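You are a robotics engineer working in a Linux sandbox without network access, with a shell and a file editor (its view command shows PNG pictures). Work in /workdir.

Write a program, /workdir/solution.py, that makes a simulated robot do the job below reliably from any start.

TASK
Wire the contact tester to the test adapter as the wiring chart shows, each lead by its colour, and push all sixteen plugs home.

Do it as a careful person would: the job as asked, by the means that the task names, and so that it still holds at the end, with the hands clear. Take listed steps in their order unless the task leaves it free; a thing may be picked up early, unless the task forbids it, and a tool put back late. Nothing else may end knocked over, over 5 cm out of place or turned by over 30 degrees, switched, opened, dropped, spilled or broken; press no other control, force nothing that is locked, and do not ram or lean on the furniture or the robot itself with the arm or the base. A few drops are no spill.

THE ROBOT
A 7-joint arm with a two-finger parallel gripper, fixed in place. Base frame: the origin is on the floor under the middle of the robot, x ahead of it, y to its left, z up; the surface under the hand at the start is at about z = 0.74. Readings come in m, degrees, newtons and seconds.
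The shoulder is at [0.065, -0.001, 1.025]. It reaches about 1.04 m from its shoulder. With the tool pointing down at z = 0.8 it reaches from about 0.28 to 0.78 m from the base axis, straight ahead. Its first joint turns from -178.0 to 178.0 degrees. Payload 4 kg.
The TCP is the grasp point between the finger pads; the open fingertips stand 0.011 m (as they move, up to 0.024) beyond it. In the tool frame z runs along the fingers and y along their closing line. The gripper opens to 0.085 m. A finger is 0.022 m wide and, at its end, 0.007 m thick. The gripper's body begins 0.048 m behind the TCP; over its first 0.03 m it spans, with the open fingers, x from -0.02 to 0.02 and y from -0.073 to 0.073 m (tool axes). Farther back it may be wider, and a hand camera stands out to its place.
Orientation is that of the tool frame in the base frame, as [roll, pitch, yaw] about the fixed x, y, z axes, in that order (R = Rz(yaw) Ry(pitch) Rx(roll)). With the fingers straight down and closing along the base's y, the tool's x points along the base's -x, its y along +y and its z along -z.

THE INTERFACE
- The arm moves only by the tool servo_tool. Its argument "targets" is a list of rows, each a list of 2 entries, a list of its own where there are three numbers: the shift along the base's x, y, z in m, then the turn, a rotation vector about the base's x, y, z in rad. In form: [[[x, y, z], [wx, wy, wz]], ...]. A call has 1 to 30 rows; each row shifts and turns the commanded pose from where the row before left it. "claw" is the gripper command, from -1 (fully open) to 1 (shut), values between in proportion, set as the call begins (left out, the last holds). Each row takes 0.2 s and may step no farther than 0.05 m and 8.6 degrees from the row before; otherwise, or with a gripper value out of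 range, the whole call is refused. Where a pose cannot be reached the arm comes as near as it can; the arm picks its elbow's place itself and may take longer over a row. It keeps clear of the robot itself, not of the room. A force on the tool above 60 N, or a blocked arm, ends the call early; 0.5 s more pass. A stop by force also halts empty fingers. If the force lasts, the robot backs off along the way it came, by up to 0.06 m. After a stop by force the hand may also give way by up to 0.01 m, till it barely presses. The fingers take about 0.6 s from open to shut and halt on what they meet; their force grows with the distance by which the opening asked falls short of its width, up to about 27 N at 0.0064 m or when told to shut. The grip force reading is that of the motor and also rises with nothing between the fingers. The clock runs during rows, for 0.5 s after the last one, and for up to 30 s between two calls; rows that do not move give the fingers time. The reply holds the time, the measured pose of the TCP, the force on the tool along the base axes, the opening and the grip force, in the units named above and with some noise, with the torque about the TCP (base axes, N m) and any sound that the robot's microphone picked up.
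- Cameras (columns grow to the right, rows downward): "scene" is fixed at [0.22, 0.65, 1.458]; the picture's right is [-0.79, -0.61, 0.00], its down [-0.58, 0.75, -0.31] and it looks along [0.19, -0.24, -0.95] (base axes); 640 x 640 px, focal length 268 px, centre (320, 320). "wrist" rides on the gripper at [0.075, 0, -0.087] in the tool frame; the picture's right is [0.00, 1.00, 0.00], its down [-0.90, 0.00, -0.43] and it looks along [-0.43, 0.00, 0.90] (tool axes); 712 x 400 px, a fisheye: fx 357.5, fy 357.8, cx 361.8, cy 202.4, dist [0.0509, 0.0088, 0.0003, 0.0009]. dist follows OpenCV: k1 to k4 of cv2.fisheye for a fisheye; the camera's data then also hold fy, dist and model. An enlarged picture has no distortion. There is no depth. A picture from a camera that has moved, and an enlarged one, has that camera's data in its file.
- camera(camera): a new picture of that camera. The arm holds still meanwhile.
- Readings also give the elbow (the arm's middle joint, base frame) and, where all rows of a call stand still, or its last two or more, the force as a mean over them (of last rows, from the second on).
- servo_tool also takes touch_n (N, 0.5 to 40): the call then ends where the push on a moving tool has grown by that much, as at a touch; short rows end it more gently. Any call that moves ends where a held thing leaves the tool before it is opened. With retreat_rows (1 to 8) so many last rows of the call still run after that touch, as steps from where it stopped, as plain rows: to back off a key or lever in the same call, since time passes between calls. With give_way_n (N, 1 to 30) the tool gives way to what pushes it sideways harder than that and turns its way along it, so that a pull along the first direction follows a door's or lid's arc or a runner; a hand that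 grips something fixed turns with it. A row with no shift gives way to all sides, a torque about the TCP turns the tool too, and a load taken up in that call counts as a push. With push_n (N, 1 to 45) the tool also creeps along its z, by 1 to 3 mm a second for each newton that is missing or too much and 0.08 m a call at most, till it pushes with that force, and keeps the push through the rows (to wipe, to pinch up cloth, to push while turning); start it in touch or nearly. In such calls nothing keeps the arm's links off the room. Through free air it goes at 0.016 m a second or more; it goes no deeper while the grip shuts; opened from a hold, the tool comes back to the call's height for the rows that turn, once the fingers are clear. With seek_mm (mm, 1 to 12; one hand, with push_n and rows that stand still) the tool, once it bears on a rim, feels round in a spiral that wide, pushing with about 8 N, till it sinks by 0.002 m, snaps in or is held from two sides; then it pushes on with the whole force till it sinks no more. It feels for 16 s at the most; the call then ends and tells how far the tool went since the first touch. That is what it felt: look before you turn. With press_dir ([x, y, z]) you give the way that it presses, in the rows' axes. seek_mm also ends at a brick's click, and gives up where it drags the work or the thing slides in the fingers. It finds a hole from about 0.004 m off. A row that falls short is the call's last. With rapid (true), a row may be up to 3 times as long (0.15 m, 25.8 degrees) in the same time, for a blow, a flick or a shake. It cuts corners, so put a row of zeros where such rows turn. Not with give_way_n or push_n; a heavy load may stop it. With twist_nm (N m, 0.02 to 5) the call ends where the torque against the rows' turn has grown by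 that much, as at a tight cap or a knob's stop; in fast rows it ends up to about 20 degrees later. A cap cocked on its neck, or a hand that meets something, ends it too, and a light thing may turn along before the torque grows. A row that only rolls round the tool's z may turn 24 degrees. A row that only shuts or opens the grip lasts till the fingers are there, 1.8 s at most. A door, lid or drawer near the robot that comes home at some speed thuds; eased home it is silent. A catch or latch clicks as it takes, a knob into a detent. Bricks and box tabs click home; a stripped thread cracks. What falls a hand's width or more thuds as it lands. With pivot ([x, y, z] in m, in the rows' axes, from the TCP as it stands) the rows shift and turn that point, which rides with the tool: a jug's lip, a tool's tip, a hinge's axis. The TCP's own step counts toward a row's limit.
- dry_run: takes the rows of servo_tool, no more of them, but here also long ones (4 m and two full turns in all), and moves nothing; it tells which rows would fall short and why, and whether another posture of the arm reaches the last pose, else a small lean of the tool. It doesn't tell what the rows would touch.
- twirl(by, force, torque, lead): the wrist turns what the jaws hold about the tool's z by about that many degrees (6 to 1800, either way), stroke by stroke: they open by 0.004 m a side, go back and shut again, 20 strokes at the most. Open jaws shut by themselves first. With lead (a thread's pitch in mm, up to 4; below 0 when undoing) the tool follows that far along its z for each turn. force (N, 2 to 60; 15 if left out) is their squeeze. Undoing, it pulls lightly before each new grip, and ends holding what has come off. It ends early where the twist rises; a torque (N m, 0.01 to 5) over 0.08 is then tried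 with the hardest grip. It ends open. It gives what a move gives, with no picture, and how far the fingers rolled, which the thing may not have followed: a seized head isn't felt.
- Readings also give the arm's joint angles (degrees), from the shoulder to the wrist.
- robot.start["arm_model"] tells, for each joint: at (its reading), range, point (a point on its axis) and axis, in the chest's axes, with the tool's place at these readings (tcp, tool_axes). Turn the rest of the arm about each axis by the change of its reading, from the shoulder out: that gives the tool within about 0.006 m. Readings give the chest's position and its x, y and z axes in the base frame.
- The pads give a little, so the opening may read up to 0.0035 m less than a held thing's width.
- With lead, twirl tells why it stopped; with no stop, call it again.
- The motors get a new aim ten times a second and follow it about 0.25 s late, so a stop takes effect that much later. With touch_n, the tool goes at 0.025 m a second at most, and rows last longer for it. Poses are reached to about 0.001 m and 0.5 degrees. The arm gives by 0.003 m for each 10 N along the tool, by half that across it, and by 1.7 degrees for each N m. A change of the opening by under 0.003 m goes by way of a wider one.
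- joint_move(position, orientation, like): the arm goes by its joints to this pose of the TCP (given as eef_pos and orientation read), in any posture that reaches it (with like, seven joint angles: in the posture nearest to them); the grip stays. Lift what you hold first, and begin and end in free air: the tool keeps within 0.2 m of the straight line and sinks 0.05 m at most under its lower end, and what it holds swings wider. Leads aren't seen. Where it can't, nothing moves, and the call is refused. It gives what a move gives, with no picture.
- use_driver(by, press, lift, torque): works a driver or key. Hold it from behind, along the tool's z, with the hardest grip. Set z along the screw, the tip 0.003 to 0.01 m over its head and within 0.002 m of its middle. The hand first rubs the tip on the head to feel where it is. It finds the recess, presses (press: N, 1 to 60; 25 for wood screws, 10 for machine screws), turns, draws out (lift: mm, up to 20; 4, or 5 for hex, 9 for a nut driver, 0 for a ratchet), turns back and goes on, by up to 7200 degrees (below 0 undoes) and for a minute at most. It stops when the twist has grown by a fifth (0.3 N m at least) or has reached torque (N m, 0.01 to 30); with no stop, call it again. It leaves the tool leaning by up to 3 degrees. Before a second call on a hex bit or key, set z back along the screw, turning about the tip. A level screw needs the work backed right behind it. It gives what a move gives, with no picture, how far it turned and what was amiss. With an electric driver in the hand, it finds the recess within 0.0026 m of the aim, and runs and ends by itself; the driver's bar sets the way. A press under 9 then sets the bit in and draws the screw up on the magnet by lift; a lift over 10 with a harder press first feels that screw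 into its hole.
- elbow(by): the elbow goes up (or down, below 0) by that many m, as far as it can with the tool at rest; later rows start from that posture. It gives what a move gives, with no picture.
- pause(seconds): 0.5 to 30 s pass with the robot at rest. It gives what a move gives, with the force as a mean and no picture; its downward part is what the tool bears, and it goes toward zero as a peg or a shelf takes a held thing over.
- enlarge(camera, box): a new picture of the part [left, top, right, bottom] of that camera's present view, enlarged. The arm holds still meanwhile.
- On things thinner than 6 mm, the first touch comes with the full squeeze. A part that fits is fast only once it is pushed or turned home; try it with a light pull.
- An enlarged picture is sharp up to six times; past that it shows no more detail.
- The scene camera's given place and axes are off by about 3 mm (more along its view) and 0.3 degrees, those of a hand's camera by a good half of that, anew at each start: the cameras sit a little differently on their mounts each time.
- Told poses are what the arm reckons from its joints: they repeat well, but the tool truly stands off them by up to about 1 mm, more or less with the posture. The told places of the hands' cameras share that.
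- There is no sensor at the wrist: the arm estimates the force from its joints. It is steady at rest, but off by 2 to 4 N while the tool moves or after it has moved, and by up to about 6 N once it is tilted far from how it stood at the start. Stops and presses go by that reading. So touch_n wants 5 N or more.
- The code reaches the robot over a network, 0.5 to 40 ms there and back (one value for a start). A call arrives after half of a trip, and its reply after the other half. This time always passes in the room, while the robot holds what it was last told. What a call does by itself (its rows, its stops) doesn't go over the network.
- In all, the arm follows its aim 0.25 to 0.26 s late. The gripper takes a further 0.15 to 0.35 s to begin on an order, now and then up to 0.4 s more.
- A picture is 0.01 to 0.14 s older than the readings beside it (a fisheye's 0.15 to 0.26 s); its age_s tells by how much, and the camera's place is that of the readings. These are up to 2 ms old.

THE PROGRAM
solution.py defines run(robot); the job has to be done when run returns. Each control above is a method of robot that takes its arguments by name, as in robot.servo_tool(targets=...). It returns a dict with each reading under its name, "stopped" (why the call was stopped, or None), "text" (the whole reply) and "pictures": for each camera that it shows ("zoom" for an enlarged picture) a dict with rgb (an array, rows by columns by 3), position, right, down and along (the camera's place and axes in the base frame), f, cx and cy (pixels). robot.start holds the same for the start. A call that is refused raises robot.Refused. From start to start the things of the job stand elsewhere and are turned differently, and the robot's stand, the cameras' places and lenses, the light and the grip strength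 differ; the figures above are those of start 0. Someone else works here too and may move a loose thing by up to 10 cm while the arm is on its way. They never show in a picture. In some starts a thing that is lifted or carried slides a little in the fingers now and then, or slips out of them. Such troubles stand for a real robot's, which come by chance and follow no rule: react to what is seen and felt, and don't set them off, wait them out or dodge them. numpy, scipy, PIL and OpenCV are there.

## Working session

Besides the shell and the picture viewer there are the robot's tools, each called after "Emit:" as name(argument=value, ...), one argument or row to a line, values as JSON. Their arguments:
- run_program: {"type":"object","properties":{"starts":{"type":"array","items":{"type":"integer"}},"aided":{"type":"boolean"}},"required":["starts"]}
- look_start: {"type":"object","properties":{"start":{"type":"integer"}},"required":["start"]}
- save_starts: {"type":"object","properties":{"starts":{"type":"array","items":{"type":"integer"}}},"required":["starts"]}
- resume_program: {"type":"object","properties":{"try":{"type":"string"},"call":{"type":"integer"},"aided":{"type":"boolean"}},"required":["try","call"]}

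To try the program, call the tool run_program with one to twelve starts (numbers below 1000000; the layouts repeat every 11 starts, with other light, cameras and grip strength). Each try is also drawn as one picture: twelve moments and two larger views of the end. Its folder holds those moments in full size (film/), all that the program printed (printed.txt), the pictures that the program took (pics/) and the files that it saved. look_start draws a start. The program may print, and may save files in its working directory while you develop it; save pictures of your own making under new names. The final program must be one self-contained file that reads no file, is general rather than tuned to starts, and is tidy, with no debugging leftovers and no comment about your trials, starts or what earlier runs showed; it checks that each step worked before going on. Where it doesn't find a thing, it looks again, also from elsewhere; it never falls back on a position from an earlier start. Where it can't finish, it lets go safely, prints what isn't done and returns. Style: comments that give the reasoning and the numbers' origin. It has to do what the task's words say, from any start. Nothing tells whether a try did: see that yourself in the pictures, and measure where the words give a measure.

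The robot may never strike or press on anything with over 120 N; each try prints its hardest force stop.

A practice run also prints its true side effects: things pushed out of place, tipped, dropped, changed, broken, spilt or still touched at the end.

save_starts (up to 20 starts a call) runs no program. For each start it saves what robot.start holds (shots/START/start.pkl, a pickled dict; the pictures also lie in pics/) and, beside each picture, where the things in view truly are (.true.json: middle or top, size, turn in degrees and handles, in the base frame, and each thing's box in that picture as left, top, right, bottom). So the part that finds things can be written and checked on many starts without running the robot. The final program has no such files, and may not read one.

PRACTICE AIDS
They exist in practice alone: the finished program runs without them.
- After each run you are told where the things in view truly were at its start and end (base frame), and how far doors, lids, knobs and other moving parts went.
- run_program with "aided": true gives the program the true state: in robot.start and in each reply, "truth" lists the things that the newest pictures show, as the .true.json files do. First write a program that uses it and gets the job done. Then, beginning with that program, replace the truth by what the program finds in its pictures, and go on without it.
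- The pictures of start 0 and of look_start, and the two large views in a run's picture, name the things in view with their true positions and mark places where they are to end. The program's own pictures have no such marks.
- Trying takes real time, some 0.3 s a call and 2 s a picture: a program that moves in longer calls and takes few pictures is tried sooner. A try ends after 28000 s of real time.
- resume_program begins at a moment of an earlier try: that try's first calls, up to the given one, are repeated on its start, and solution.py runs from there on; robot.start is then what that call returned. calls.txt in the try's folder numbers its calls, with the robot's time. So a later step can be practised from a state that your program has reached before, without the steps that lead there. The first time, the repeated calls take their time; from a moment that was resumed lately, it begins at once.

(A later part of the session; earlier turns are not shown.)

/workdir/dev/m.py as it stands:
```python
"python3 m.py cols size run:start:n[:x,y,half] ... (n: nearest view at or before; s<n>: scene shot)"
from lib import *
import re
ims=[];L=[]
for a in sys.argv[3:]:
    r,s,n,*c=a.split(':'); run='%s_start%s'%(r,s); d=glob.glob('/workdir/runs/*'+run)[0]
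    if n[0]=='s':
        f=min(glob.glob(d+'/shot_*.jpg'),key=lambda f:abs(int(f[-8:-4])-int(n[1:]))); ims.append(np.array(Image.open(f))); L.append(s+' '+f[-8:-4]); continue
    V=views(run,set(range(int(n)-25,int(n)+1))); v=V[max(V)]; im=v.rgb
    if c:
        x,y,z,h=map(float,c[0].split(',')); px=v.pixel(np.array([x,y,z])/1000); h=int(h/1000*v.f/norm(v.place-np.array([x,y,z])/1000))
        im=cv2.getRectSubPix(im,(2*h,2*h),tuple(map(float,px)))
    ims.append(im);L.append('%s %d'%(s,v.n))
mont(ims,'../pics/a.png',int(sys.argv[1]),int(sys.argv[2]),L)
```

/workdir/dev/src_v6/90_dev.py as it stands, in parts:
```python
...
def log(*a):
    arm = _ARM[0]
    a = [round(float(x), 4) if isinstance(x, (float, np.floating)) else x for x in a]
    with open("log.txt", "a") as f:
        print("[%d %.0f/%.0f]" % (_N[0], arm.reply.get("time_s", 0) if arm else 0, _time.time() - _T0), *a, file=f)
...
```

Emit:
run_program(
  starts=[6,17,28,39,50,10,32,43,54,5,16],
  aided=true,
)

```text
start 6: the program ran to its end; ended at 655 s after 267 calls; force stops 0; side effects: none; picture: runs/028_start6/film.png
truly, at the start (base frame, m): red test lead middle [0.88, 0.028, 0.744]; red test plug middle [0.76, 0.057, 0.746], turned 83.0 degrees; red test plug middle [0.774, 0.092, 0.746], turned 89.0 degrees; blue test lead middle [0.352, 0.604, 0.743]; blue test plug middle [0.419, 0.499, 0.746], turned 129.0 degrees; blue test plug middle [0.449, 0.526, 0.746], turned 128.0 degrees; yellow test lead middle [0.935, 0.117, 0.743]; yellow test plug middle [0.854, 0.207, 0.746], turned -140.0 degrees; yellow test plug middle [0.885, 0.233, 0.746], turned 158.0 degrees; green test lead middle [0.2, 0.456, 0.742]; green test plug middle [0.302, 0.386, 0.746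], turned -147.0 degrees; green test plug middle [0.319, 0.423, 0.746], turned -155.0 degrees; white test lead middle [0.344, 0.688, 0.743]; white test plug middle [0.436, 0.604, 0.746], turned 145.0 degrees; white test plug middle [0.457, 0.638, 0.746], turned 147.0 degrees; black test lead middle [0.77, -0.071, 0.743]
truly, at the end (base frame, m): red test lead middle [0.877, 0.022, 0.743]; red test plug middle [0.76, 0.056, 0.746], turned 116.0 degrees; red test plug middle [0.765, 0.068, 0.746], turned -166.0 degrees; blue test lead middle [0.352, 0.604, 0.743]; blue test plug middle [0.419, 0.499, 0.746], turned 129.0 degrees; blue test plug middle [0.449, 0.526, 0.746], turned 128.0 degrees; yellow test lead middle [0.601, 0.36, 0.816]; yellow test plug middle [0.524, 0.374, 0.802], turned -45.0 degrees; yellow test plug middle [0.606, 0.292, 0.802], turned -60.0 degrees; green test lead middle [0.2, 0.456, 0.742]; green test plug middle [0.302, 0.386, 0.746], turned -147.0 degrees; green test plug middle [0.319, 0.423, 0.746], turned -155.0 degrees; white test lead middle [0.344, 0.688, 0.743]; white test plug middle [0.436, 0.604, 0.746], turned 145.0 degrees; white test plug middle [0.457, 0.638, 0.746], turned 147.0 degrees; black test lead middle [0.77, -0.071, 0.743]

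start 17: the program ran to its end; ended at 487 s after 214 calls; force stops 0; side effects: none; picture: runs/028_start17/film.png
truly, at the start (base frame, m): red test lead middle [0.88, 0.028, 0.744]; red test plug middle [0.76, 0.057, 0.746], turned 83.0 degrees; red test plug middle [0.774, 0.092, 0.746], turned 89.0 degrees; blue test lead middle [0.352, 0.604, 0.743]; blue test plug middle [0.419, 0.499, 0.746], turned 129.0 degrees; blue test plug middle [0.449, 0.526, 0.746], turned 128.0 degrees; yellow test lead middle [0.935, 0.117, 0.743]; yellow test plug middle [0.854, 0.207, 0.746], turned -140.0 degrees; yellow test plug middle [0.885, 0.233, 0.746], turned 158.0 degrees; green test lead middle [0.2, 0.456, 0.742]; green test plug middle [0.302, 0.386, 0.746], turned -147.0 degrees; green test plug middle [0.319, 0.423, 0.746], turned -155.0 degrees; white test lead middle [0.344, 0.688, 0.743]; white test plug middle [0.436, 0.604, 0.746], turned 145.0 degrees; white test plug middle [0.457, 0.638, 0.746], turned 147.0 degrees; black test lead middle [0.77, -0.071, 0.743]
truly, at the end (base frame, m): red test lead middle [0.875, 0.024, 0.743]; red test plug middle [0.76, 0.057, 0.746], turned 159.0 degrees; red test plug middle [0.767, 0.09, 0.746], turned 163.0 degrees; blue test lead middle [0.352, 0.604, 0.743]; blue test plug middle [0.419, 0.499, 0.746], turned 129.0 degrees; blue test plug middle [0.449, 0.526, 0.746], turned 128.0 degrees; yellow test lead middle [0.676, 0.194, 0.819]; yellow test plug middle [0.816, 0.168, 0.746], turned -93.0 degrees; yellow test plug middle [0.606, 0.292, 0.802], turned 39.0 degrees; green test lead middle [0.2, 0.456, 0.742]; green test plug middle [0.302, 0.386, 0.746], turned -147.0 degrees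; green test plug middle [0.319, 0.423, 0.746], turned -155.0 degrees; white test lead middle [0.344, 0.688, 0.743]; white test plug middle [0.436, 0.604, 0.746], turned 145.0 degrees; white test plug middle [0.457, 0.638, 0.746], turned 147.0 degrees; black test lead middle [0.77, -0.071, 0.743]

start 28: the program ran to its end; ended at 668 s after 272 calls; force stops 0; side effects: none; picture: runs/028_start28/film.png
truly, at the start (base frame, m): red test lead middle [0.88, 0.028, 0.744]; red test plug middle [0.76, 0.057, 0.746], turned 83.0 degrees; red test plug middle [0.774, 0.092, 0.746], turned 89.0 degrees; blue test lead middle [0.353, 0.603, 0.743]; blue test plug middle [0.419, 0.499, 0.746], turned 129.0 degrees; blue test plug middle [0.449, 0.525, 0.746], turned 128.0 degrees; yellow test lead middle [0.935, 0.117, 0.743]; yellow test plug middle [0.854, 0.207, 0.746], turned -140.0 degrees; yellow test plug middle [0.885, 0.233, 0.746], turned 158.0 degrees; green test lead middle [0.2, 0.456, 0.742]; green test plug middle [0.302, 0.386, 0.746], turned -147.0 degrees; green test plug middle [0.319, 0.423, 0.746], turned -155.0 degrees; white test lead middle [0.344, 0.688, 0.743]; white test plug middle [0.436, 0.604, 0.746], turned 145.0 degrees; white test plug middle [0.457, 0.638, 0.746], turned 147.0 degrees; black test lead middle [0.77, -0.071, 0.743]
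truly, at the end (base frame, m): red test lead middle [0.879, 0.025, 0.743]; red test plug middle [0.76, 0.057, 0.746], turned 167.0 degrees; red test plug middle [0.774, 0.092, 0.746], turned 152.0 degrees; blue test lead middle [0.353, 0.603, 0.743]; blue test plug middle [0.419, 0.499, 0.746], turned 129.0 degrees; blue test plug middle [0.449, 0.525, 0.746], turned 128.0 degrees; yellow test lead middle [0.512, 0.304, 0.83]; yellow test plug middle [0.606, 0.292, 0.802], turned 120.0 degrees; yellow test plug middle [0.524, 0.374, 0.802], turned -45.0 degrees; green test lead middle [0.2, 0.456, 0.742]; green test plug middle [0.302, 0.386, 0.746], turned -147.0 degrees; green test plug middle [0.319, 0.423, 0.746], turned -155.0 degrees; white test lead middle [0.344, 0.688, 0.743]; white test plug middle [0.436, 0.604, 0.746], turned 145.0 degrees; white test plug middle [0.457, 0.638, 0.746], turned 147.0 degrees; black test lead middle [0.77, -0.071, 0.743]

start 39: the program ran to its end; ended at 521 s after 209 calls; force stops 0; side effects: none; picture: runs/028_start39/film.png
truly, at the start (base frame, m): red test lead middle [0.88, 0.028, 0.744]; red test plug middle [0.76, 0.057, 0.746], turned 83.0 degrees; red test plug middle [0.774, 0.092, 0.746], turned 89.0 degrees; blue test lead middle [0.353, 0.603, 0.743]; blue test plug middle [0.419, 0.499, 0.746], turned 129.0 degrees; blue test plug middle [0.449, 0.525, 0.746], turned 128.0 degrees; yellow test lead middle [0.935, 0.117, 0.743]; yellow test plug middle [0.854, 0.207, 0.746], turned -140.0 degrees; yellow test plug middle [0.885, 0.233, 0.746], turned 158.0 degrees; green test lead middle [0.2, 0.456, 0.742]; green test plug middle [0.302, 0.386, 0.746], turned -147.0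 degrees; green test plug middle [0.319, 0.423, 0.746], turned -155.0 degrees; white test lead middle [0.344, 0.688, 0.743]; white test plug middle [0.436, 0.604, 0.746], turned 145.0 degrees; white test plug middle [0.457, 0.638, 0.746], turned 147.0 degrees; black test lead middle [0.77, -0.071, 0.743]
truly, at the end (base frame, m): red test lead middle [0.878, 0.022, 0.743]; red test plug middle [0.76, 0.057, 0.746], turned 170.0 degrees; red test plug middle [0.775, 0.091, 0.746], turned 152.0 degrees; blue test lead middle [0.353, 0.603, 0.743]; blue test plug middle [0.419, 0.499, 0.746], turned 129.0 degrees; blue test plug middle [0.449, 0.525, 0.746], turned 128.0 degrees; yellow test lead middle [0.528, 0.278, 0.843]; yellow test plug middle [0.606, 0.292, 0.802], turned -51.0 degrees; yellow test plug middle [0.524, 0.374, 0.802], turned -45.0 degrees; green test lead middle [0.2, 0.456, 0.742]; green test plug middle [0.302, 0.386, 0.746], turned -147.0 degrees; green test plug middle [0.319, 0.423, 0.746], turned -155.0 degrees; white test lead middle [0.344, 0.688, 0.743]; white test plug middle [0.436, 0.604, 0.746], turned 145.0 degrees; white test plug middle [0.457, 0.638, 0.746], turned 147.0 degrees; black test lead middle [0.77, -0.071, 0.743]

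start 50: the program ran to its end; ended at 408 s after 192 calls; force stops 0; side effects: none; picture: runs/028_start50/film.png
truly, at the start (base frame, m): red test lead middle [0.88, 0.028, 0.744]; red test plug middle [0.76, 0.057, 0.746], turned 83.0 degrees; red test plug middle [0.774, 0.092, 0.746], turned 89.0 degrees; blue test lead middle [0.352, 0.604, 0.743]; blue test plug middle [0.419, 0.499, 0.746], turned 129.0 degrees; blue test plug middle [0.449, 0.526, 0.746], turned 128.0 degrees; yellow test lead middle [0.935, 0.117, 0.743]; yellow test plug middle [0.854, 0.207, 0.746], turned -140.0 degrees; yellow test plug middle [0.885, 0.233, 0.746], turned 158.0 degrees; green test lead middle [0.2, 0.456, 0.742]; green test plug middle [0.302, 0.386, 0.746], turned -147.0 degrees; green test plug middle [0.319, 0.423, 0.746], turned -155.0 degrees; white test lead middle [0.344, 0.688, 0.743]; white test plug middle [0.436, 0.604, 0.746], turned 145.0 degrees; white test plug middle [0.457, 0.638, 0.746], turned 147.0 degrees; black test lead middle [0.77, -0.071, 0.743]
truly, at the end (base frame, m): red test lead middle [0.878, 0.024, 0.743]; red test plug middle [0.76, 0.057, 0.746], turned 66.0 degrees; red test plug middle [0.772, 0.089, 0.746], turned -150.0 degrees; blue test lead middle [0.352, 0.604, 0.743]; blue test plug middle [0.419, 0.499, 0.746], turned 129.0 degrees; blue test plug middle [0.449, 0.526, 0.746], turned 128.0 degrees; yellow test lead middle [0.548, 0.335, 0.808]; yellow test plug middle [0.529, 0.244, 0.797], turned 135.0 degrees; yellow test plug middle [0.539, 0.274, 0.746], turned -45.0 degrees; green test lead middle [0.2, 0.456, 0.742]; green test plug middle [0.302, 0.386, 0.746], turned -147.0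 degrees; green test plug middle [0.319, 0.423, 0.746], turned -155.0 degrees; white test lead middle [0.344, 0.688, 0.743]; white test plug middle [0.436, 0.604, 0.746], turned 145.0 degrees; white test plug middle [0.457, 0.638, 0.746], turned 147.0 degrees; black test lead middle [0.77, -0.071, 0.743]

start 10: the program ran to its end; ended at 583 s after 241 calls; force stops 0; side effects: none; picture: runs/028_start10/film.png
truly, at the start (base frame, m): red test lead middle [0.738, 0.087, 0.743]; red test plug middle [0.639, 0.161, 0.746], turned -54.0 degrees; red test plug middle [0.666, 0.188, 0.746], turned 137.0 degrees; blue test lead middle [0.253, 0.738, 0.743]; blue test plug middle [0.302, 0.627, 0.746], turned 62.0 degrees; blue test plug middle [0.338, 0.646, 0.746], turned 54.0 degrees; yellow test lead middle [0.874, 0.239, 0.743]; yellow test plug middle [0.759, 0.285, 0.746], turned 161.0 degrees; yellow test plug middle [0.779, 0.319, 0.746], turned 147.0 degrees; green test lead middle [0.128, 0.634, 0.743]; green test plug middle [0.172, 0.518, 0.746], turned 126.0 degrees; green test plug middle [0.207, 0.539, 0.746], turned 116.0 degrees; white test lead middle [0.26, 0.76, 0.745]; white test plug middle [0.371, 0.702, 0.746], turned 9.0 degrees; white test plug middle [0.381, 0.74, 0.746], turned 47.0 degrees; black test lead middle [0.705, 0.069, 0.743]
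truly, at the end (base frame, m): red test lead middle [0.738, 0.087, 0.743]; red test plug middle [0.639, 0.161, 0.746], turned -54.0 degrees; red test plug middle [0.666, 0.188, 0.746], turned 137.0 degrees; blue test lead middle [0.385, 0.394, 0.839]; blue test plug middle [0.388, 0.51, 0.802], turned -39.0 degrees; blue test plug middle [0.483, 0.322, 0.802], turned 25.0 degrees; yellow test lead middle [0.874, 0.239, 0.743]; yellow test plug middle [0.759, 0.285, 0.746], turned 161.0 degrees; yellow test plug middle [0.779, 0.319, 0.746], turned 147.0 degrees; green test lead middle [0.128, 0.634, 0.743]; green test plug middle [0.172, 0.518, 0.746], turned 126.0 degrees; green test plug middle [0.207, 0.539, 0.746], turned 156.0 degrees; white test lead middle [0.428, 0.468, 0.843]; white test plug middle [0.53, 0.369, 0.802], turned -120.0 degrees; white test plug middle [0.312, 0.493, 0.802], turned 110.0 degrees; black test lead middle [0.705, 0.069, 0.743]

start 32: the program ran to its end; ended at 478 s after 192 calls; force stops 0; side effects: none; picture: runs/028_start32/film.png
truly, at the start (base frame, m): red test lead middle [0.738, 0.087, 0.743]; red test plug middle [0.639, 0.161, 0.746], turned -54.0 degrees; red test plug middle [0.666, 0.188, 0.746], turned 137.0 degrees; blue test lead middle [0.253, 0.738, 0.743]; blue test plug middle [0.302, 0.627, 0.746], turned 62.0 degrees; blue test plug middle [0.338, 0.646, 0.746], turned 54.0 degrees; yellow test lead middle [0.874, 0.239, 0.743]; yellow test plug middle [0.759, 0.285, 0.746], turned 161.0 degrees; yellow test plug middle [0.779, 0.319, 0.746], turned 147.0 degrees; green test lead middle [0.128, 0.634, 0.743]; green test plug middle [0.172, 0.518, 0.746], turned 126.0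 degrees; green test plug middle [0.207, 0.539, 0.746], turned 116.0 degrees; white test lead middle [0.26, 0.76, 0.745]; white test plug middle [0.371, 0.702, 0.746], turned 9.0 degrees; white test plug middle [0.381, 0.74, 0.746], turned 47.0 degrees; black test lead middle [0.705, 0.069, 0.743]
truly, at the end (base frame, m): red test lead middle [0.738, 0.087, 0.743]; red test plug middle [0.639, 0.161, 0.746], turned -54.0 degrees; red test plug middle [0.666, 0.188, 0.746], turned 137.0 degrees; blue test lead middle [0.385, 0.394, 0.833]; blue test plug middle [0.388, 0.51, 0.802], turned -39.0 degrees; blue test plug middle [0.483, 0.322, 0.802], turned 25.0 degrees; yellow test lead middle [0.874, 0.239, 0.743]; yellow test plug middle [0.759, 0.285, 0.746], turned 161.0 degrees; yellow test plug middle [0.779, 0.319, 0.746], turned 147.0 degrees; green test lead middle [0.128, 0.634, 0.743]; green test plug middle [0.172, 0.518, 0.746], turned 126.0 degrees; green test plug middle [0.207, 0.539, 0.746], turned 116.0 degrees; white test lead middle [0.402, 0.398, 0.855]; white test plug middle [0.312, 0.493, 0.802], turned 110.0 degrees; white test plug middle [0.53, 0.368, 0.802], turned 60.0 degrees; black test lead middle [0.705, 0.069, 0.743]

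start 43: the program ran to its end; ended at 712 s after 308 calls; force stops 0; side effects: none; picture: runs/028_start43/film.png
truly, at the start (base frame, m): red test lead middle [0.738, 0.087, 0.743]; red test plug middle [0.639, 0.161, 0.746], turned -54.0 degrees; red test plug middle [0.666, 0.188, 0.746], turned 137.0 degrees; blue test lead middle [0.253, 0.738, 0.743]; blue test plug middle [0.302, 0.627, 0.746], turned 62.0 degrees; blue test plug middle [0.338, 0.646, 0.746], turned 54.0 degrees; yellow test lead middle [0.874, 0.239, 0.743]; yellow test plug middle [0.759, 0.285, 0.746], turned 161.0 degrees; yellow test plug middle [0.779, 0.319, 0.746], turned 147.0 degrees; green test lead middle [0.128, 0.634, 0.743]; green test plug middle [0.172, 0.518, 0.746], turned 126.0 degrees; green test plug middle [0.207, 0.539, 0.746], turned 116.0 degrees; white test lead middle [0.26, 0.76, 0.745]; white test plug middle [0.371, 0.702, 0.746], turned 9.0 degrees; white test plug middle [0.381, 0.74, 0.746], turned 47.0 degrees; black test lead middle [0.705, 0.069, 0.743]
truly, at the end (base frame, m): red test lead middle [0.738, 0.087, 0.743]; red test plug middle [0.639, 0.161, 0.746], turned -54.0 degrees; red test plug middle [0.666, 0.188, 0.746], turned 137.0 degrees; blue test lead middle [0.384, 0.394, 0.84]; blue test plug middle [0.388, 0.51, 0.802], turned -39.0 degrees; blue test plug middle [0.483, 0.322, 0.802], turned 25.0 degrees; yellow test lead middle [0.874, 0.239, 0.743]; yellow test plug middle [0.759, 0.285, 0.746], turned 161.0 degrees; yellow test plug middle [0.779, 0.319, 0.746], turned 147.0 degrees; green test lead middle [0.128, 0.634, 0.743]; green test plug middle [0.172, 0.518, 0.746], turned 125.0 degrees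; green test plug middle [0.206, 0.538, 0.746], turned 148.0 degrees; white test lead middle [0.269, 0.523, 0.783]; white test plug middle [0.312, 0.493, 0.802], turned -155.0 degrees; white test plug middle [0.297, 0.641, 0.748], turned -127.0 degrees; black test lead middle [0.705, 0.069, 0.743]

start 54: the program ran to its end; ended at 553 s after 224 calls; force stops 0; side effects: none; picture: runs/028_start54/film.png
truly, at the start (base frame, m): red test lead middle [0.738, 0.087, 0.743]; red test plug middle [0.639, 0.161, 0.746], turned -54.0 degrees; red test plug middle [0.666, 0.188, 0.746], turned 137.0 degrees; blue test lead middle [0.253, 0.738, 0.743]; blue test plug middle [0.302, 0.627, 0.746], turned 62.0 degrees; blue test plug middle [0.338, 0.646, 0.746], turned 54.0 degrees; yellow test lead middle [0.874, 0.239, 0.743]; yellow test plug middle [0.759, 0.285, 0.746], turned 161.0 degrees; yellow test plug middle [0.779, 0.319, 0.746], turned 147.0 degrees; green test lead middle [0.128, 0.634, 0.743]; green test plug middle [0.172, 0.518, 0.746], turned 126.0 degrees; green test plug middle [0.207, 0.539, 0.746], turned 116.0 degrees; white test lead middle [0.26, 0.76, 0.745]; white test plug middle [0.371, 0.702, 0.746], turned 9.0 degrees; white test plug middle [0.381, 0.74, 0.746], turned 47.0 degrees; black test lead middle [0.705, 0.069, 0.743]
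truly, at the end (base frame, m): red test lead middle [0.738, 0.087, 0.743]; red test plug middle [0.639, 0.161, 0.746], turned -54.0 degrees; red test plug middle [0.666, 0.188, 0.746], turned 137.0 degrees; blue test lead middle [0.385, 0.394, 0.839]; blue test plug middle [0.388, 0.51, 0.802], turned -39.0 degrees; blue test plug middle [0.483, 0.322, 0.802], turned 25.0 degrees; yellow test lead middle [0.874, 0.239, 0.743]; yellow test plug middle [0.759, 0.285, 0.746], turned 161.0 degrees; yellow test plug middle [0.779, 0.319, 0.746], turned 147.0 degrees; green test lead middle [0.119, 0.639, 0.743]; green test plug middle [0.172, 0.518, 0.746], turned 128.0 degrees; green test plug middle [0.247, 0.612, 0.756], turned 98.0 degrees; white test lead middle [0.425, 0.463, 0.83]; white test plug middle [0.53, 0.368, 0.802], turned -120.0 degrees; white test plug middle [0.312, 0.493, 0.802], turned 110.0 degrees; black test lead middle [0.705, 0.069, 0.743]

start 5: the program ran to its end; ended at 560 s after 239 calls; force stops 0; side effects: none; picture: runs/028_start5/film.png
truly, at the start (base frame, m): red test lead middle [0.772, 0.045, 0.743]; red test plug middle [0.685, 0.132, 0.746], turned -167.0 degrees; red test plug middle [0.715, 0.156, 0.746], turned -171.0 degrees; blue test lead middle [0.258, 0.66, 0.743]; blue test plug middle [0.344, 0.572, 0.746], turned 145.0 degrees; blue test plug middle [0.368, 0.604, 0.746], turned 143.0 degrees; yellow test lead middle [0.965, 0.219, 0.743]; yellow test plug middle [0.864, 0.29, 0.746], turned 147.0 degrees; yellow test plug middle [0.892, 0.319, 0.746], turned 133.0 degrees; green test lead middle [0.163, 0.491, 0.742]; green test plug middle [0.265, 0.421, 0.746], turned -136.0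 degrees; green test plug middle [0.282, 0.457, 0.746], turned -149.0 degrees; white test lead middle [0.362, 0.731, 0.743]; white test plug middle [0.457, 0.651, 0.746], turned 156.0 degrees; white test plug middle [0.477, 0.686, 0.746], turned 146.0 degrees; black test lead middle [0.736, 0.006, 0.743]
truly, at the end (base frame, m): red test lead middle [0.772, 0.045, 0.743]; red test plug middle [0.685, 0.132, 0.746], turned -172.0 degrees; red test plug middle [0.715, 0.156, 0.746], turned -157.0 degrees; blue test lead middle [0.258, 0.66, 0.743]; blue test plug middle [0.344, 0.572, 0.746], turned 145.0 degrees; blue test plug middle [0.368, 0.604, 0.746], turned 143.0 degrees; yellow test lead middle [0.496, 0.312, 0.846]; yellow test plug middle [0.571, 0.328, 0.802], turned -46.0 degrees; yellow test plug middle [0.488, 0.41, 0.802], turned -45.0 degrees; green test lead middle [0.163, 0.491, 0.742]; green test plug middle [0.265, 0.421, 0.746], turned -136.0 degrees; green test plug middle [0.282, 0.457, 0.746], turned -149.0 degrees; white test lead middle [0.362, 0.731, 0.743]; white test plug middle [0.457, 0.651, 0.746], turned 156.0 degrees; white test plug middle [0.477, 0.686, 0.746], turned 146.0 degrees; black test lead middle [0.736, 0.006, 0.743]

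start 16: the program ran to its end; ended at 572 s after 244 calls; force stops 0; side effects: none; picture: runs/028_start16/film.png
truly, at the start (base frame, m): red test lead middle [0.772, 0.045, 0.743]; red test plug middle [0.685, 0.132, 0.746], turned -167.0 degrees; red test plug middle [0.715, 0.155, 0.746], turned -171.0 degrees; blue test lead middle [0.258, 0.66, 0.743]; blue test plug middle [0.344, 0.571, 0.746], turned 145.0 degrees; blue test plug middle [0.368, 0.604, 0.746], turned 143.0 degrees; yellow test lead middle [0.965, 0.218, 0.743]; yellow test plug middle [0.864, 0.29, 0.746], turned 147.0 degrees; yellow test plug middle [0.892, 0.319, 0.746], turned 133.0 degrees; green test lead middle [0.163, 0.491, 0.742]; green test plug middle [0.265, 0.421, 0.746], turned -136.0 degrees; green test plug middle [0.282, 0.457, 0.746], turned -149.0 degrees; white test lead middle [0.362, 0.73, 0.743]; white test plug middle [0.457, 0.651, 0.746], turned 156.0 degrees; white test plug middle [0.477, 0.686, 0.746], turned 146.0 degrees; black test lead middle [0.736, 0.006, 0.743]
truly, at the end (base frame, m): red test lead middle [0.772, 0.045, 0.743]; red test plug middle [0.685, 0.132, 0.746], turned -173.0 degrees; red test plug middle [0.715, 0.155, 0.746], turned -168.0 degrees; blue test lead middle [0.258, 0.66, 0.743]; blue test plug middle [0.344, 0.571, 0.746], turned 145.0 degrees; blue test plug middle [0.368, 0.604, 0.746], turned 143.0 degrees; yellow test lead middle [0.495, 0.312, 0.847]; yellow test plug middle [0.571, 0.327, 0.802], turned -46.0 degrees; yellow test plug middle [0.488, 0.41, 0.802], turned -45.0 degrees; green test lead middle [0.163, 0.491, 0.742]; green test plug middle [0.265, 0.421, 0.746], turned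 -136.0 degrees; green test plug middle [0.282, 0.457, 0.746], turned -149.0 degrees; white test lead middle [0.362, 0.73, 0.743]; white test plug middle [0.457, 0.651, 0.746], turned 156.0 degrees; white test plug middle [0.477, 0.686, 0.746], turned 146.0 degrees; black test lead middle [0.736, 0.006, 0.743]
```

```bash
cd /workdir/dev; cat > ev.sh <<'EOF'
#!/bin/bash
# brief events of runs
for r in "$@"; do echo "== $r"; grep " x \[\|  close\|haul\|TROUBLE\|RESULT\|SWEEP\|ROLL\|FISH\|UNDER\|TUG\|HEARD.*\(thud\|pop\)\|INSPECT\|CONTORT" /workdir/runs/$r/log.txt | grep -v "  close" | sed 's/Plug//g; s/  */ /g; s/\/[0-9]*\]/]/; s/\.\([0-9][0-9][0-9]\)[0-9]*/.\1/g' | sed 's/\(haul [^]]*\]\).*/\1/' | cut -c1-${W:-120}; done
EOF
chmod +x ev.sh; ./ev.sh 028_start{6,17,28,39,50}
```

```text
== 028_start6
[12 17] purple x [([445.2 62.8 6.5] h-177 up0 s0.90), ([439.6 33.1 6.5] h-172 up0 s0.90)]
[26 49] haul [0.615 0.071 0. ]
[54 120] RESULT purple E home
[59 129] purple x [([454.4 58.5 6.5] h49 up0 s0.92)]
[94 226] RESULT purple 8 home
[99 234] yellow x [([460.6 162.9 6.5] h174 up0 s0.95), ([519.3 42.4 6.5] h-124 up0 s0.93)]
[99 234] SWEEP [-0.096 -0.995 0. ] 0.04 345.0 35 0 -0.04 0.013 -1.95 765
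[108 259] yellow x [([457.7 107.5 6.5] h-168 up0 s0.93), ([519.3 40.7 6.5] h-124 up0 s0.90)]
[108 259] SWEEP [ 0.210 -0.977 0. ] 0.04 15.0 30 0 -0.04 0.013 -2.2 2152
[117 285] yellow x [([511.6 31.2 6.5] h-130 up0 s0.94), ([470.3 55.7 6.5] h-149 up0 s0.94)]
[124 301] TROUBLE the plug has to be put down and taken anew
[136 334] yellow x [([508.3 10.1 6.5] h-145 up0 s0.94), ([453.6 36.2 6.5] h-148 up0 s0.94)]
[149 365] haul [0.508 0.010 0. ]
[178 434] RESULT yellow A home
[183 441] yellow x [([456.4 56.1 13.4] h-11 up-23 s0.92)]
[183 441] FISH yellow A [0.456 0.057 0.009]
[190 460] HEARD pop
[190 462] haul [0.456 0.057 0. ]
[217 528] RESULT yellow A home
[222 536] yellow x [([444.2 29.7 17.2] h-30 up-28 s0.92)]
[258 640] RESULT yellow 3 home
== 028_start17
[13 22] purple x [([445.9 61.6 6.5] h-178 up0 s0.93), ([440.5 31.9 6.5] h-173 up0 s0.92)]
[26 53] haul [0.615 0.068 0. ]
[56 127] RESULT purple E home
[61 135] purple x [([498.6 -5.9 12.7] h26 up-16 s0.82)]
[61 135] UNDER yellow
[65 142] yellow x [([437.8 152.1 6.5] h92 up0 s0.77), ([451.8 161. 6.5] h100 up0 s0.71)]
[68 151] TROUBLE the plug is no longer where it was seen
[75 166] purple x [([498.8 -5.6 9.7] h26 up-13 s0.85)]
[75 166] UNDER yellow
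[79 172] yellow x [([437.6 151.7 6.5] h92 up0 s0.78), ([451.5 160.8 6.5] h100 up0 s0.72)]
[87 189] TROUBLE the fingers don't hold the plug's body
[95 206] purple x [([498.2 -5.4 12. ] h27 up-13 s0.86)]
[95 206] UNDER yellow
[99 213] yellow x [([446.8 157. 6.5] h93 up0 s0.70), ([460. 162.2 6.5] h94 up0 s0.68)]
[111 253] TROUBLE the fingers don't hold the plug's body
[120 269] purple x [([498.4 -3.7 10.6] h30 up-12 s0.90)]
[120 269] UNDER yellow
[124 277] yellow x [([432.8 150.3 6.5] h119 up0 s0.94), ([394.6 -54.9 15.2] h164 up-26 s0.80)]
[137 306] haul [0.432 0.11 0. ]
[165 372] RESULT yellow A home
[170 380] purple x [([497.8 -3.6 9.5] h31 up-8 s0.88)]
[205 472] RESULT purple 8 home
== 028_start28
[12 17] purple x [([440. 31.7 6.5] h-172 up0 s0.86), ([445.6 61.7 6.5] h-177 up0 s0.85)]
[26 50] haul [0.615 0.070 0. ]
[54 124] RESULT purple E home
[59 132] purple x [([437.1 74.1 6.5] h55 up0 s0.89)]
[95 232] RESULT purple 8 home
[100 240] yellow x [([454.9 164.3 6.5] h179 up0 s0.95), ([538. 63.2 6.5] h-102 up0 s0.94)]
[100 240] SWEEP [-0.979 0.200 -0. ] 0.04 75.0 30 0 -0.04 0.013 -2.2 2276
[109 267] yellow x [([452.4 164.4 6.5] h173 up0 s0.95), ([487.9 74.4 6.5] h-121 up0 s0.93)]
[109 267] SWEEP [-0.124 -0.992 0. ] 0.04 345.0 35 0 -0.04 0.013 -1.95 798
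[118 294] yellow x [([446.2 117.3 6.5] h-175 up0 s0.94), ([487.6 74.6 6.5] h-120 up0 s0.93)]
[126 309] TROUBLE the plug has to be put down and taken anew
[138 343] yellow x [([450. 40.4 6.5] h-107 up0 s0.94), ([400.4 95.5 6.5] h-177 up0 s0.93)]
[154 379] haul [0.400 0.095 0. ]
[182 446] RESULT yellow A home
[187 454] yellow x [([419.3 100.5 6.5] h64 up0 s0.92)]
[187 454] FISH yellow A [0.419 0.100 0.006]
[194 471] HEARD pop
[194 473] haul [0.419 0.100 0. ]
[221 540] RESULT yellow A home
[226 548] yellow x [([418.7 102.1 6.5] h62 up0 s0.93)]
[263 653] RESULT yellow 3 home
== 028_start39
[11 16] purple x [([445.3 61.4 6.5] h-177 up0 s0.92), ([440.1 31.7 6.5] h-172 up0 s0.92)]
[24 46] haul [0.615 0.069 0. ]
[53 121] RESULT purple E home
[58 130] purple x [([477.5 63.2 6.5] h48 up0 s0.93)]
[93 228] RESULT purple 8 home
[98 236] yellow x [([465.9 114.7 6.5] h144 up0 s0.94), ([450.6 150.1 6.5] h157 up0 s0.94)]
[98 236] SWEEP [-0.584 -0.811 0. ] 0.04 135.0 25 0 -0.04 0.016 -2.15 2364
[109 267] yellow x [([451. 149.7 6.5] h157 up0 s0.95), ([435.3 75.2 6.5] h162 up0 s0.94)]
[109 267] SWEEP [-0.309 -0.951 0. ] 0.04 165.0 20 0 -0.04 0.013 -2.7 3316
[120 299] yellow x [([448.2 150.3 6.5] h158 up0 s0.95), ([419.5 27. 6.5] h-179 up0 s0.93)]
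[133 330] haul [0.448 0.11 0. ]
[160 395] RESULT yellow A home
[165 403] yellow x [([428.9 62.9 6.5] h57 up0 s0.93)]
[200 506] RESULT yellow 3 home
== 028_start50
[11 16] purple x [([444.5 60.6 6.5] h-178 up0 s0.89), ([439.8 31.1 6.5] h-173 up0 s0.88)]
[25 48] haul [0.614 0.067 0. ]
[53 121] RESULT purple E home
[58 129] purple x [([518. -2.8 6.5] h34 up0 s0.81)]
[58 129] UNDER yellow
[62 135] yellow x [([450.3 151.8 6.5] h128 up0 s0.88), ([434.3 144.5 6.5] h115 up0 s0.83)]
[68 150] TROUBLE the fingers don't hold the plug's body
[76 167] purple x [([515.1 0.1 9.6] h35 up-1 s0.74)]
[76 167] UNDER yellow
[80 174] yellow x [([453.1 155.1 6.5] h119 up0 s0.69), ([439.6 151.2 6.5] h115 up0 s0.69)]
[80 174] ROLL 0.028 skew 0 tilt 0 lean 10 lead -0.002 101.013
[86 189] TROUBLE the fingers don't hold the plug's body
[94 205] purple x [([516. 0.4 6.5] h35 up0 s0.70)]
[94 205] UNDER yellow
[98 212] yellow x [([452.8 155. 6.5] h120 up0 s0.71), ([439.5 151. 6.5] h114 up0 s0.71)]
[105 229] TROUBLE the fingers don't hold the plug's body
[115 249] purple x [([516.5 0.2 6.5] h35 up0 s0.68)]
[115 249] UNDER yellow
[119 256] yellow x [([425.5 145.3 6.5] h115 up0 s0.72), ([434.6 157.1 6.5] h120 up0 s0.71)]
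[119 256] ROLL 0.027 skew 0 tilt 0 lean 30 lead -0.002 102.013
[129 273] TROUBLE the fingers don't hold the plug's body
[132 276] TUG [0.436 0.140 0.033] [0.397 0.918 2.15 ]
[136 278] TUG [0.434 0.135 0.033] [ 0.847 -0.708 -13.9 ]
[148 300] purple x [([514.9 0.2 12.5] h33 up-10 s0.76)]
[183 394] RESULT purple 8 home
```

```bash
cd /workdir/dev; python3 m.py 4 400 028:17:65:450,110,0,120 028:17:68 028:17:99:450,130,0,80 028:17:124 028:50:62:450,110,0,120 028:50:119:450,110,0,120 028:50:s135 028:50:187; for s in 17 50; do grep "grasp\|gripped\|touched\|  close" ../runs/028_start$s/log.txt | sed -n '7,40p' | grep -v "Plug(\[[45][019][0-9].[0-9 ] *-\?[0-9]\." | cut -c1-140; done
```

```text
[65 142/208]   grasp Plug([437.8 152.1   6.5] h92 up0 s0.77) pitch 55 skew -28 lean -20 lift 0.004 ease 0.2683 cost 12.1741
[65 142/208]   grasp Plug([451.8 161.    6.5] h100 up0 s0.71) pitch 45 skew 15 lean 10 lift 0.004 ease 0.5016 cost 13.7241
[68 151/215]   close Plug([437.6 150.2  10.5] h93 up-3 s0.58) 0.3777
[79 172/240]   grasp Plug([437.6 151.7   6.5] h92 up0 s0.78) pitch 55 skew -28 lean -20 lift 0.004 ease 0.2785 cost 12.1437
[79 172/240]   grasp Plug([451.5 160.8   6.5] h100 up0 s0.72) pitch 45 skew 15 lean 10 lift 0.004 ease 0.5097 cost 12.9998
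[82 182/247]   close Plug([436.9 151.    6.5] h92 up0 s0.75) 0.7843
[82 182/247]   grasp Plug([436.9 151.    6.5] h92 up0 s0.75) pitch 45 skew -15 lean -10 lift 0.004 ease 0.8453 cost 11.9931
[87 189/253]   gripped 0.0 [-0.0004  0.0015  0.0061] [-3.2228 -2.4628  7.92  ] [ -4.2  76.2 -29.5  44.3 -11.   34.1  77.3] 16.1
[99 213/285]   grasp Plug([446.8 157.    6.5] h93 up0 s0.70) pitch 55 skew -28 lean -20 lift 0.004 ease 0.0598 cost 16.4996
[99 213/285]   grasp Plug([460.  162.2   6.5] h94 up0 s0.68) pitch 45 skew 15 lean 10 lift 0.002 ease 0.6957 cost 13.5752
[101 221/290]   close Plug([459.2 160.3  10.2] h95 up-0 s0.64) 0.6915
[101 221/290]   grasp Plug([459.2 160.3  10.2] h95 up-0 s0.64) pitch 30 skew 15 lean 20 lift 0.002 ease 0.8511 cost 7.8257
[105 227/294]   gripped 0.0139 [0.0003 0.0006 0.0021] [-2.5524 -0.3481  1.81  ] [-13.1  82.9 -44.6  50.4 -18.2  20.1  58.8] 19.6
[124 277/364]   grasp Plug([432.8 150.3   6.5] h119 up0 s0.94) pitch 30 skew 15 lean 0 lift 0.0 ease 0.8732 cost 5.7593
[124 277/366]   grasp Plug([393.8 -56.2   6.5] h159 up0 s0.80) pitch 75 skew 0 lean 0 lift 0.0 ease 0.8847 cost 1.0958
[127 287/372]   close Plug([394.6 -56.4   9.6] h159 up-3 s0.75) 0.7644
[127 287/372]   grasp Plug([394.6 -56.4   9.6] h159 up-3 s0.75) pitch 75 skew 0 lean 0 lift 0.0 ease 0.9576 cost 0.8771
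[131 293/377]   gripped 0.018 [-0.0007  0.0009 -0.0008] [ 1.061  -0.5226  0.51  ] [ -2.5  68.  -21.4  46.    8.5  71.8 104.7] 19.9
[176 391/684]   gripped 0.0133 [-0.0004  0.0003  0.0006] [ 0.1416 -0.311  -0.56  ] [ 13.7  64.1  13.2  52.9  -7.3  46.2 -17.4] 19.9
[62 135/206]   grasp Plug([450.3 151.8   6.5] h128 up0 s0.88) pitch 30 skew 28 lean 10 lift 0.004 ease 0.3298 cost 16.4732
[62 135/206]   grasp Plug([434.3 144.5   6.5] h115 up0 s0.83) pitch 55 skew 15 lean -10 lift 0.004 ease 0.6604 cost 12.0476
[64 144/212]   close Plug([434.5 142.6  10.8] h115 up-4 s0.83) 0.9019
[64 144/212]   grasp Plug([434.5 142.6  10.8] h115 up-4 s0.83) pitch 55 skew 0 lean -20 lift 0.002 ease 0.8108 cost 5.8177
[68 150/218]   gripped 0.0 [-0.0003 -0.      0.0025] [-0.5492  1.1608  2.72  ] [  3.4  71.  -15.5  46.6 -11.   33.9  80.2] 29.5
[80 174/247]   grasp Plug([453.1 155.1   6.5] h119 up0 s0.69) pitch 45 skew 28 lean 0 lift 0.002 ease 0.7993 cost 13.7813
[80 174/247]   grasp Plug([439.6 151.2   6.5] h115 up0 s0.69) pitch 55 skew 15 lean -10 lift 0.002 ease 0.7488 cost 17.3158
[82 183/253]   close Plug([453.3 151.3  14.5] h120 up-3 s0.70) 0.6547
[82 183/253]   grasp Plug([453.3 151.3  14.5] h120 up-3 s0.70) pitch 45 skew 28 lean 0 lift 0.002 ease 0.8266 cost 5.9993
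[86 189/256]   gripped 0.0 [-0.0005 -0.0002  0.0002] [0.2238 2.2552 2.11  ] [ -0.7  74.3 -19.   43.8 -20.1  33.4  61.8] 29.1
[98 212/284]   grasp Plug([452.8 155.    6.5] h120 up0 s0.71) pitch 30 skew 28 lean 0 lift 0.002 ease 0.8599 cost 17.3495
[98 212/284]   grasp Plug([439.5 151.    6.5] h114 up0 s0.71) pitch 45 skew 0 lean -10 lift 0.004 ease 0.3937 cost 20.5688
[101 223/292]   close Plug([453.8 153.2   9.3] h119 up-3 s0.69) 0.7267
[101 223/292]   grasp Plug([453.8 153.2   9.3] h119 up-3 s0.69) pitch 30 skew 28 lean 20 lift 0.002 ease 0.2831 cost 15.4133
[105 229/295]   gripped 0.0 [ 0.0013 -0.0009  0.0038] [3.2199 1.2451 3.82  ] [  2.8  81.1  10.5  30.5 -66.   55.2  67.4] 29.1
[119 256/324]   grasp Plug([425.5 145.3   6.5] h115 up0 s0.72) pitch 45 skew 0 lean -10 lift 0.004 ease 0.5908 cost 16.9777
[119 256/324]   grasp Plug([434.6 157.1   6.5] h120 up0 s0.71) pitch 55 skew 28 lean 0 lift 0.002 ease 0.3874 cost 15.4171
[121 263/329]   close Plug([434.9 156.1   9.1] h121 up-1 s0.72) 0.729
[121 263/329]   grasp Plug([434.9 156.1   9.1] h121 up-1 s0.72) pitch 30 skew 28 lean 0 lift 0.0 ease 0.8358 cost 15.7551
[124 269/333]   touched 0.0071
[129 273/338]   gripped 0.0 [0.0002 0.0048 0.0075] [-2.2459  1.3198 16.15  ] [-14.4  82.6 -46.4  57.2 -30.3  14.8  96.1] 32.2
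[154 313/383]   gripped 0.0132 [ 0.0013  0.0002 -0.0001] [-0.7764  0.7087  2.09  ] [ 12.6  63.3  11.7  57.2  -5.2  37.4 -15.1] 39.7
```

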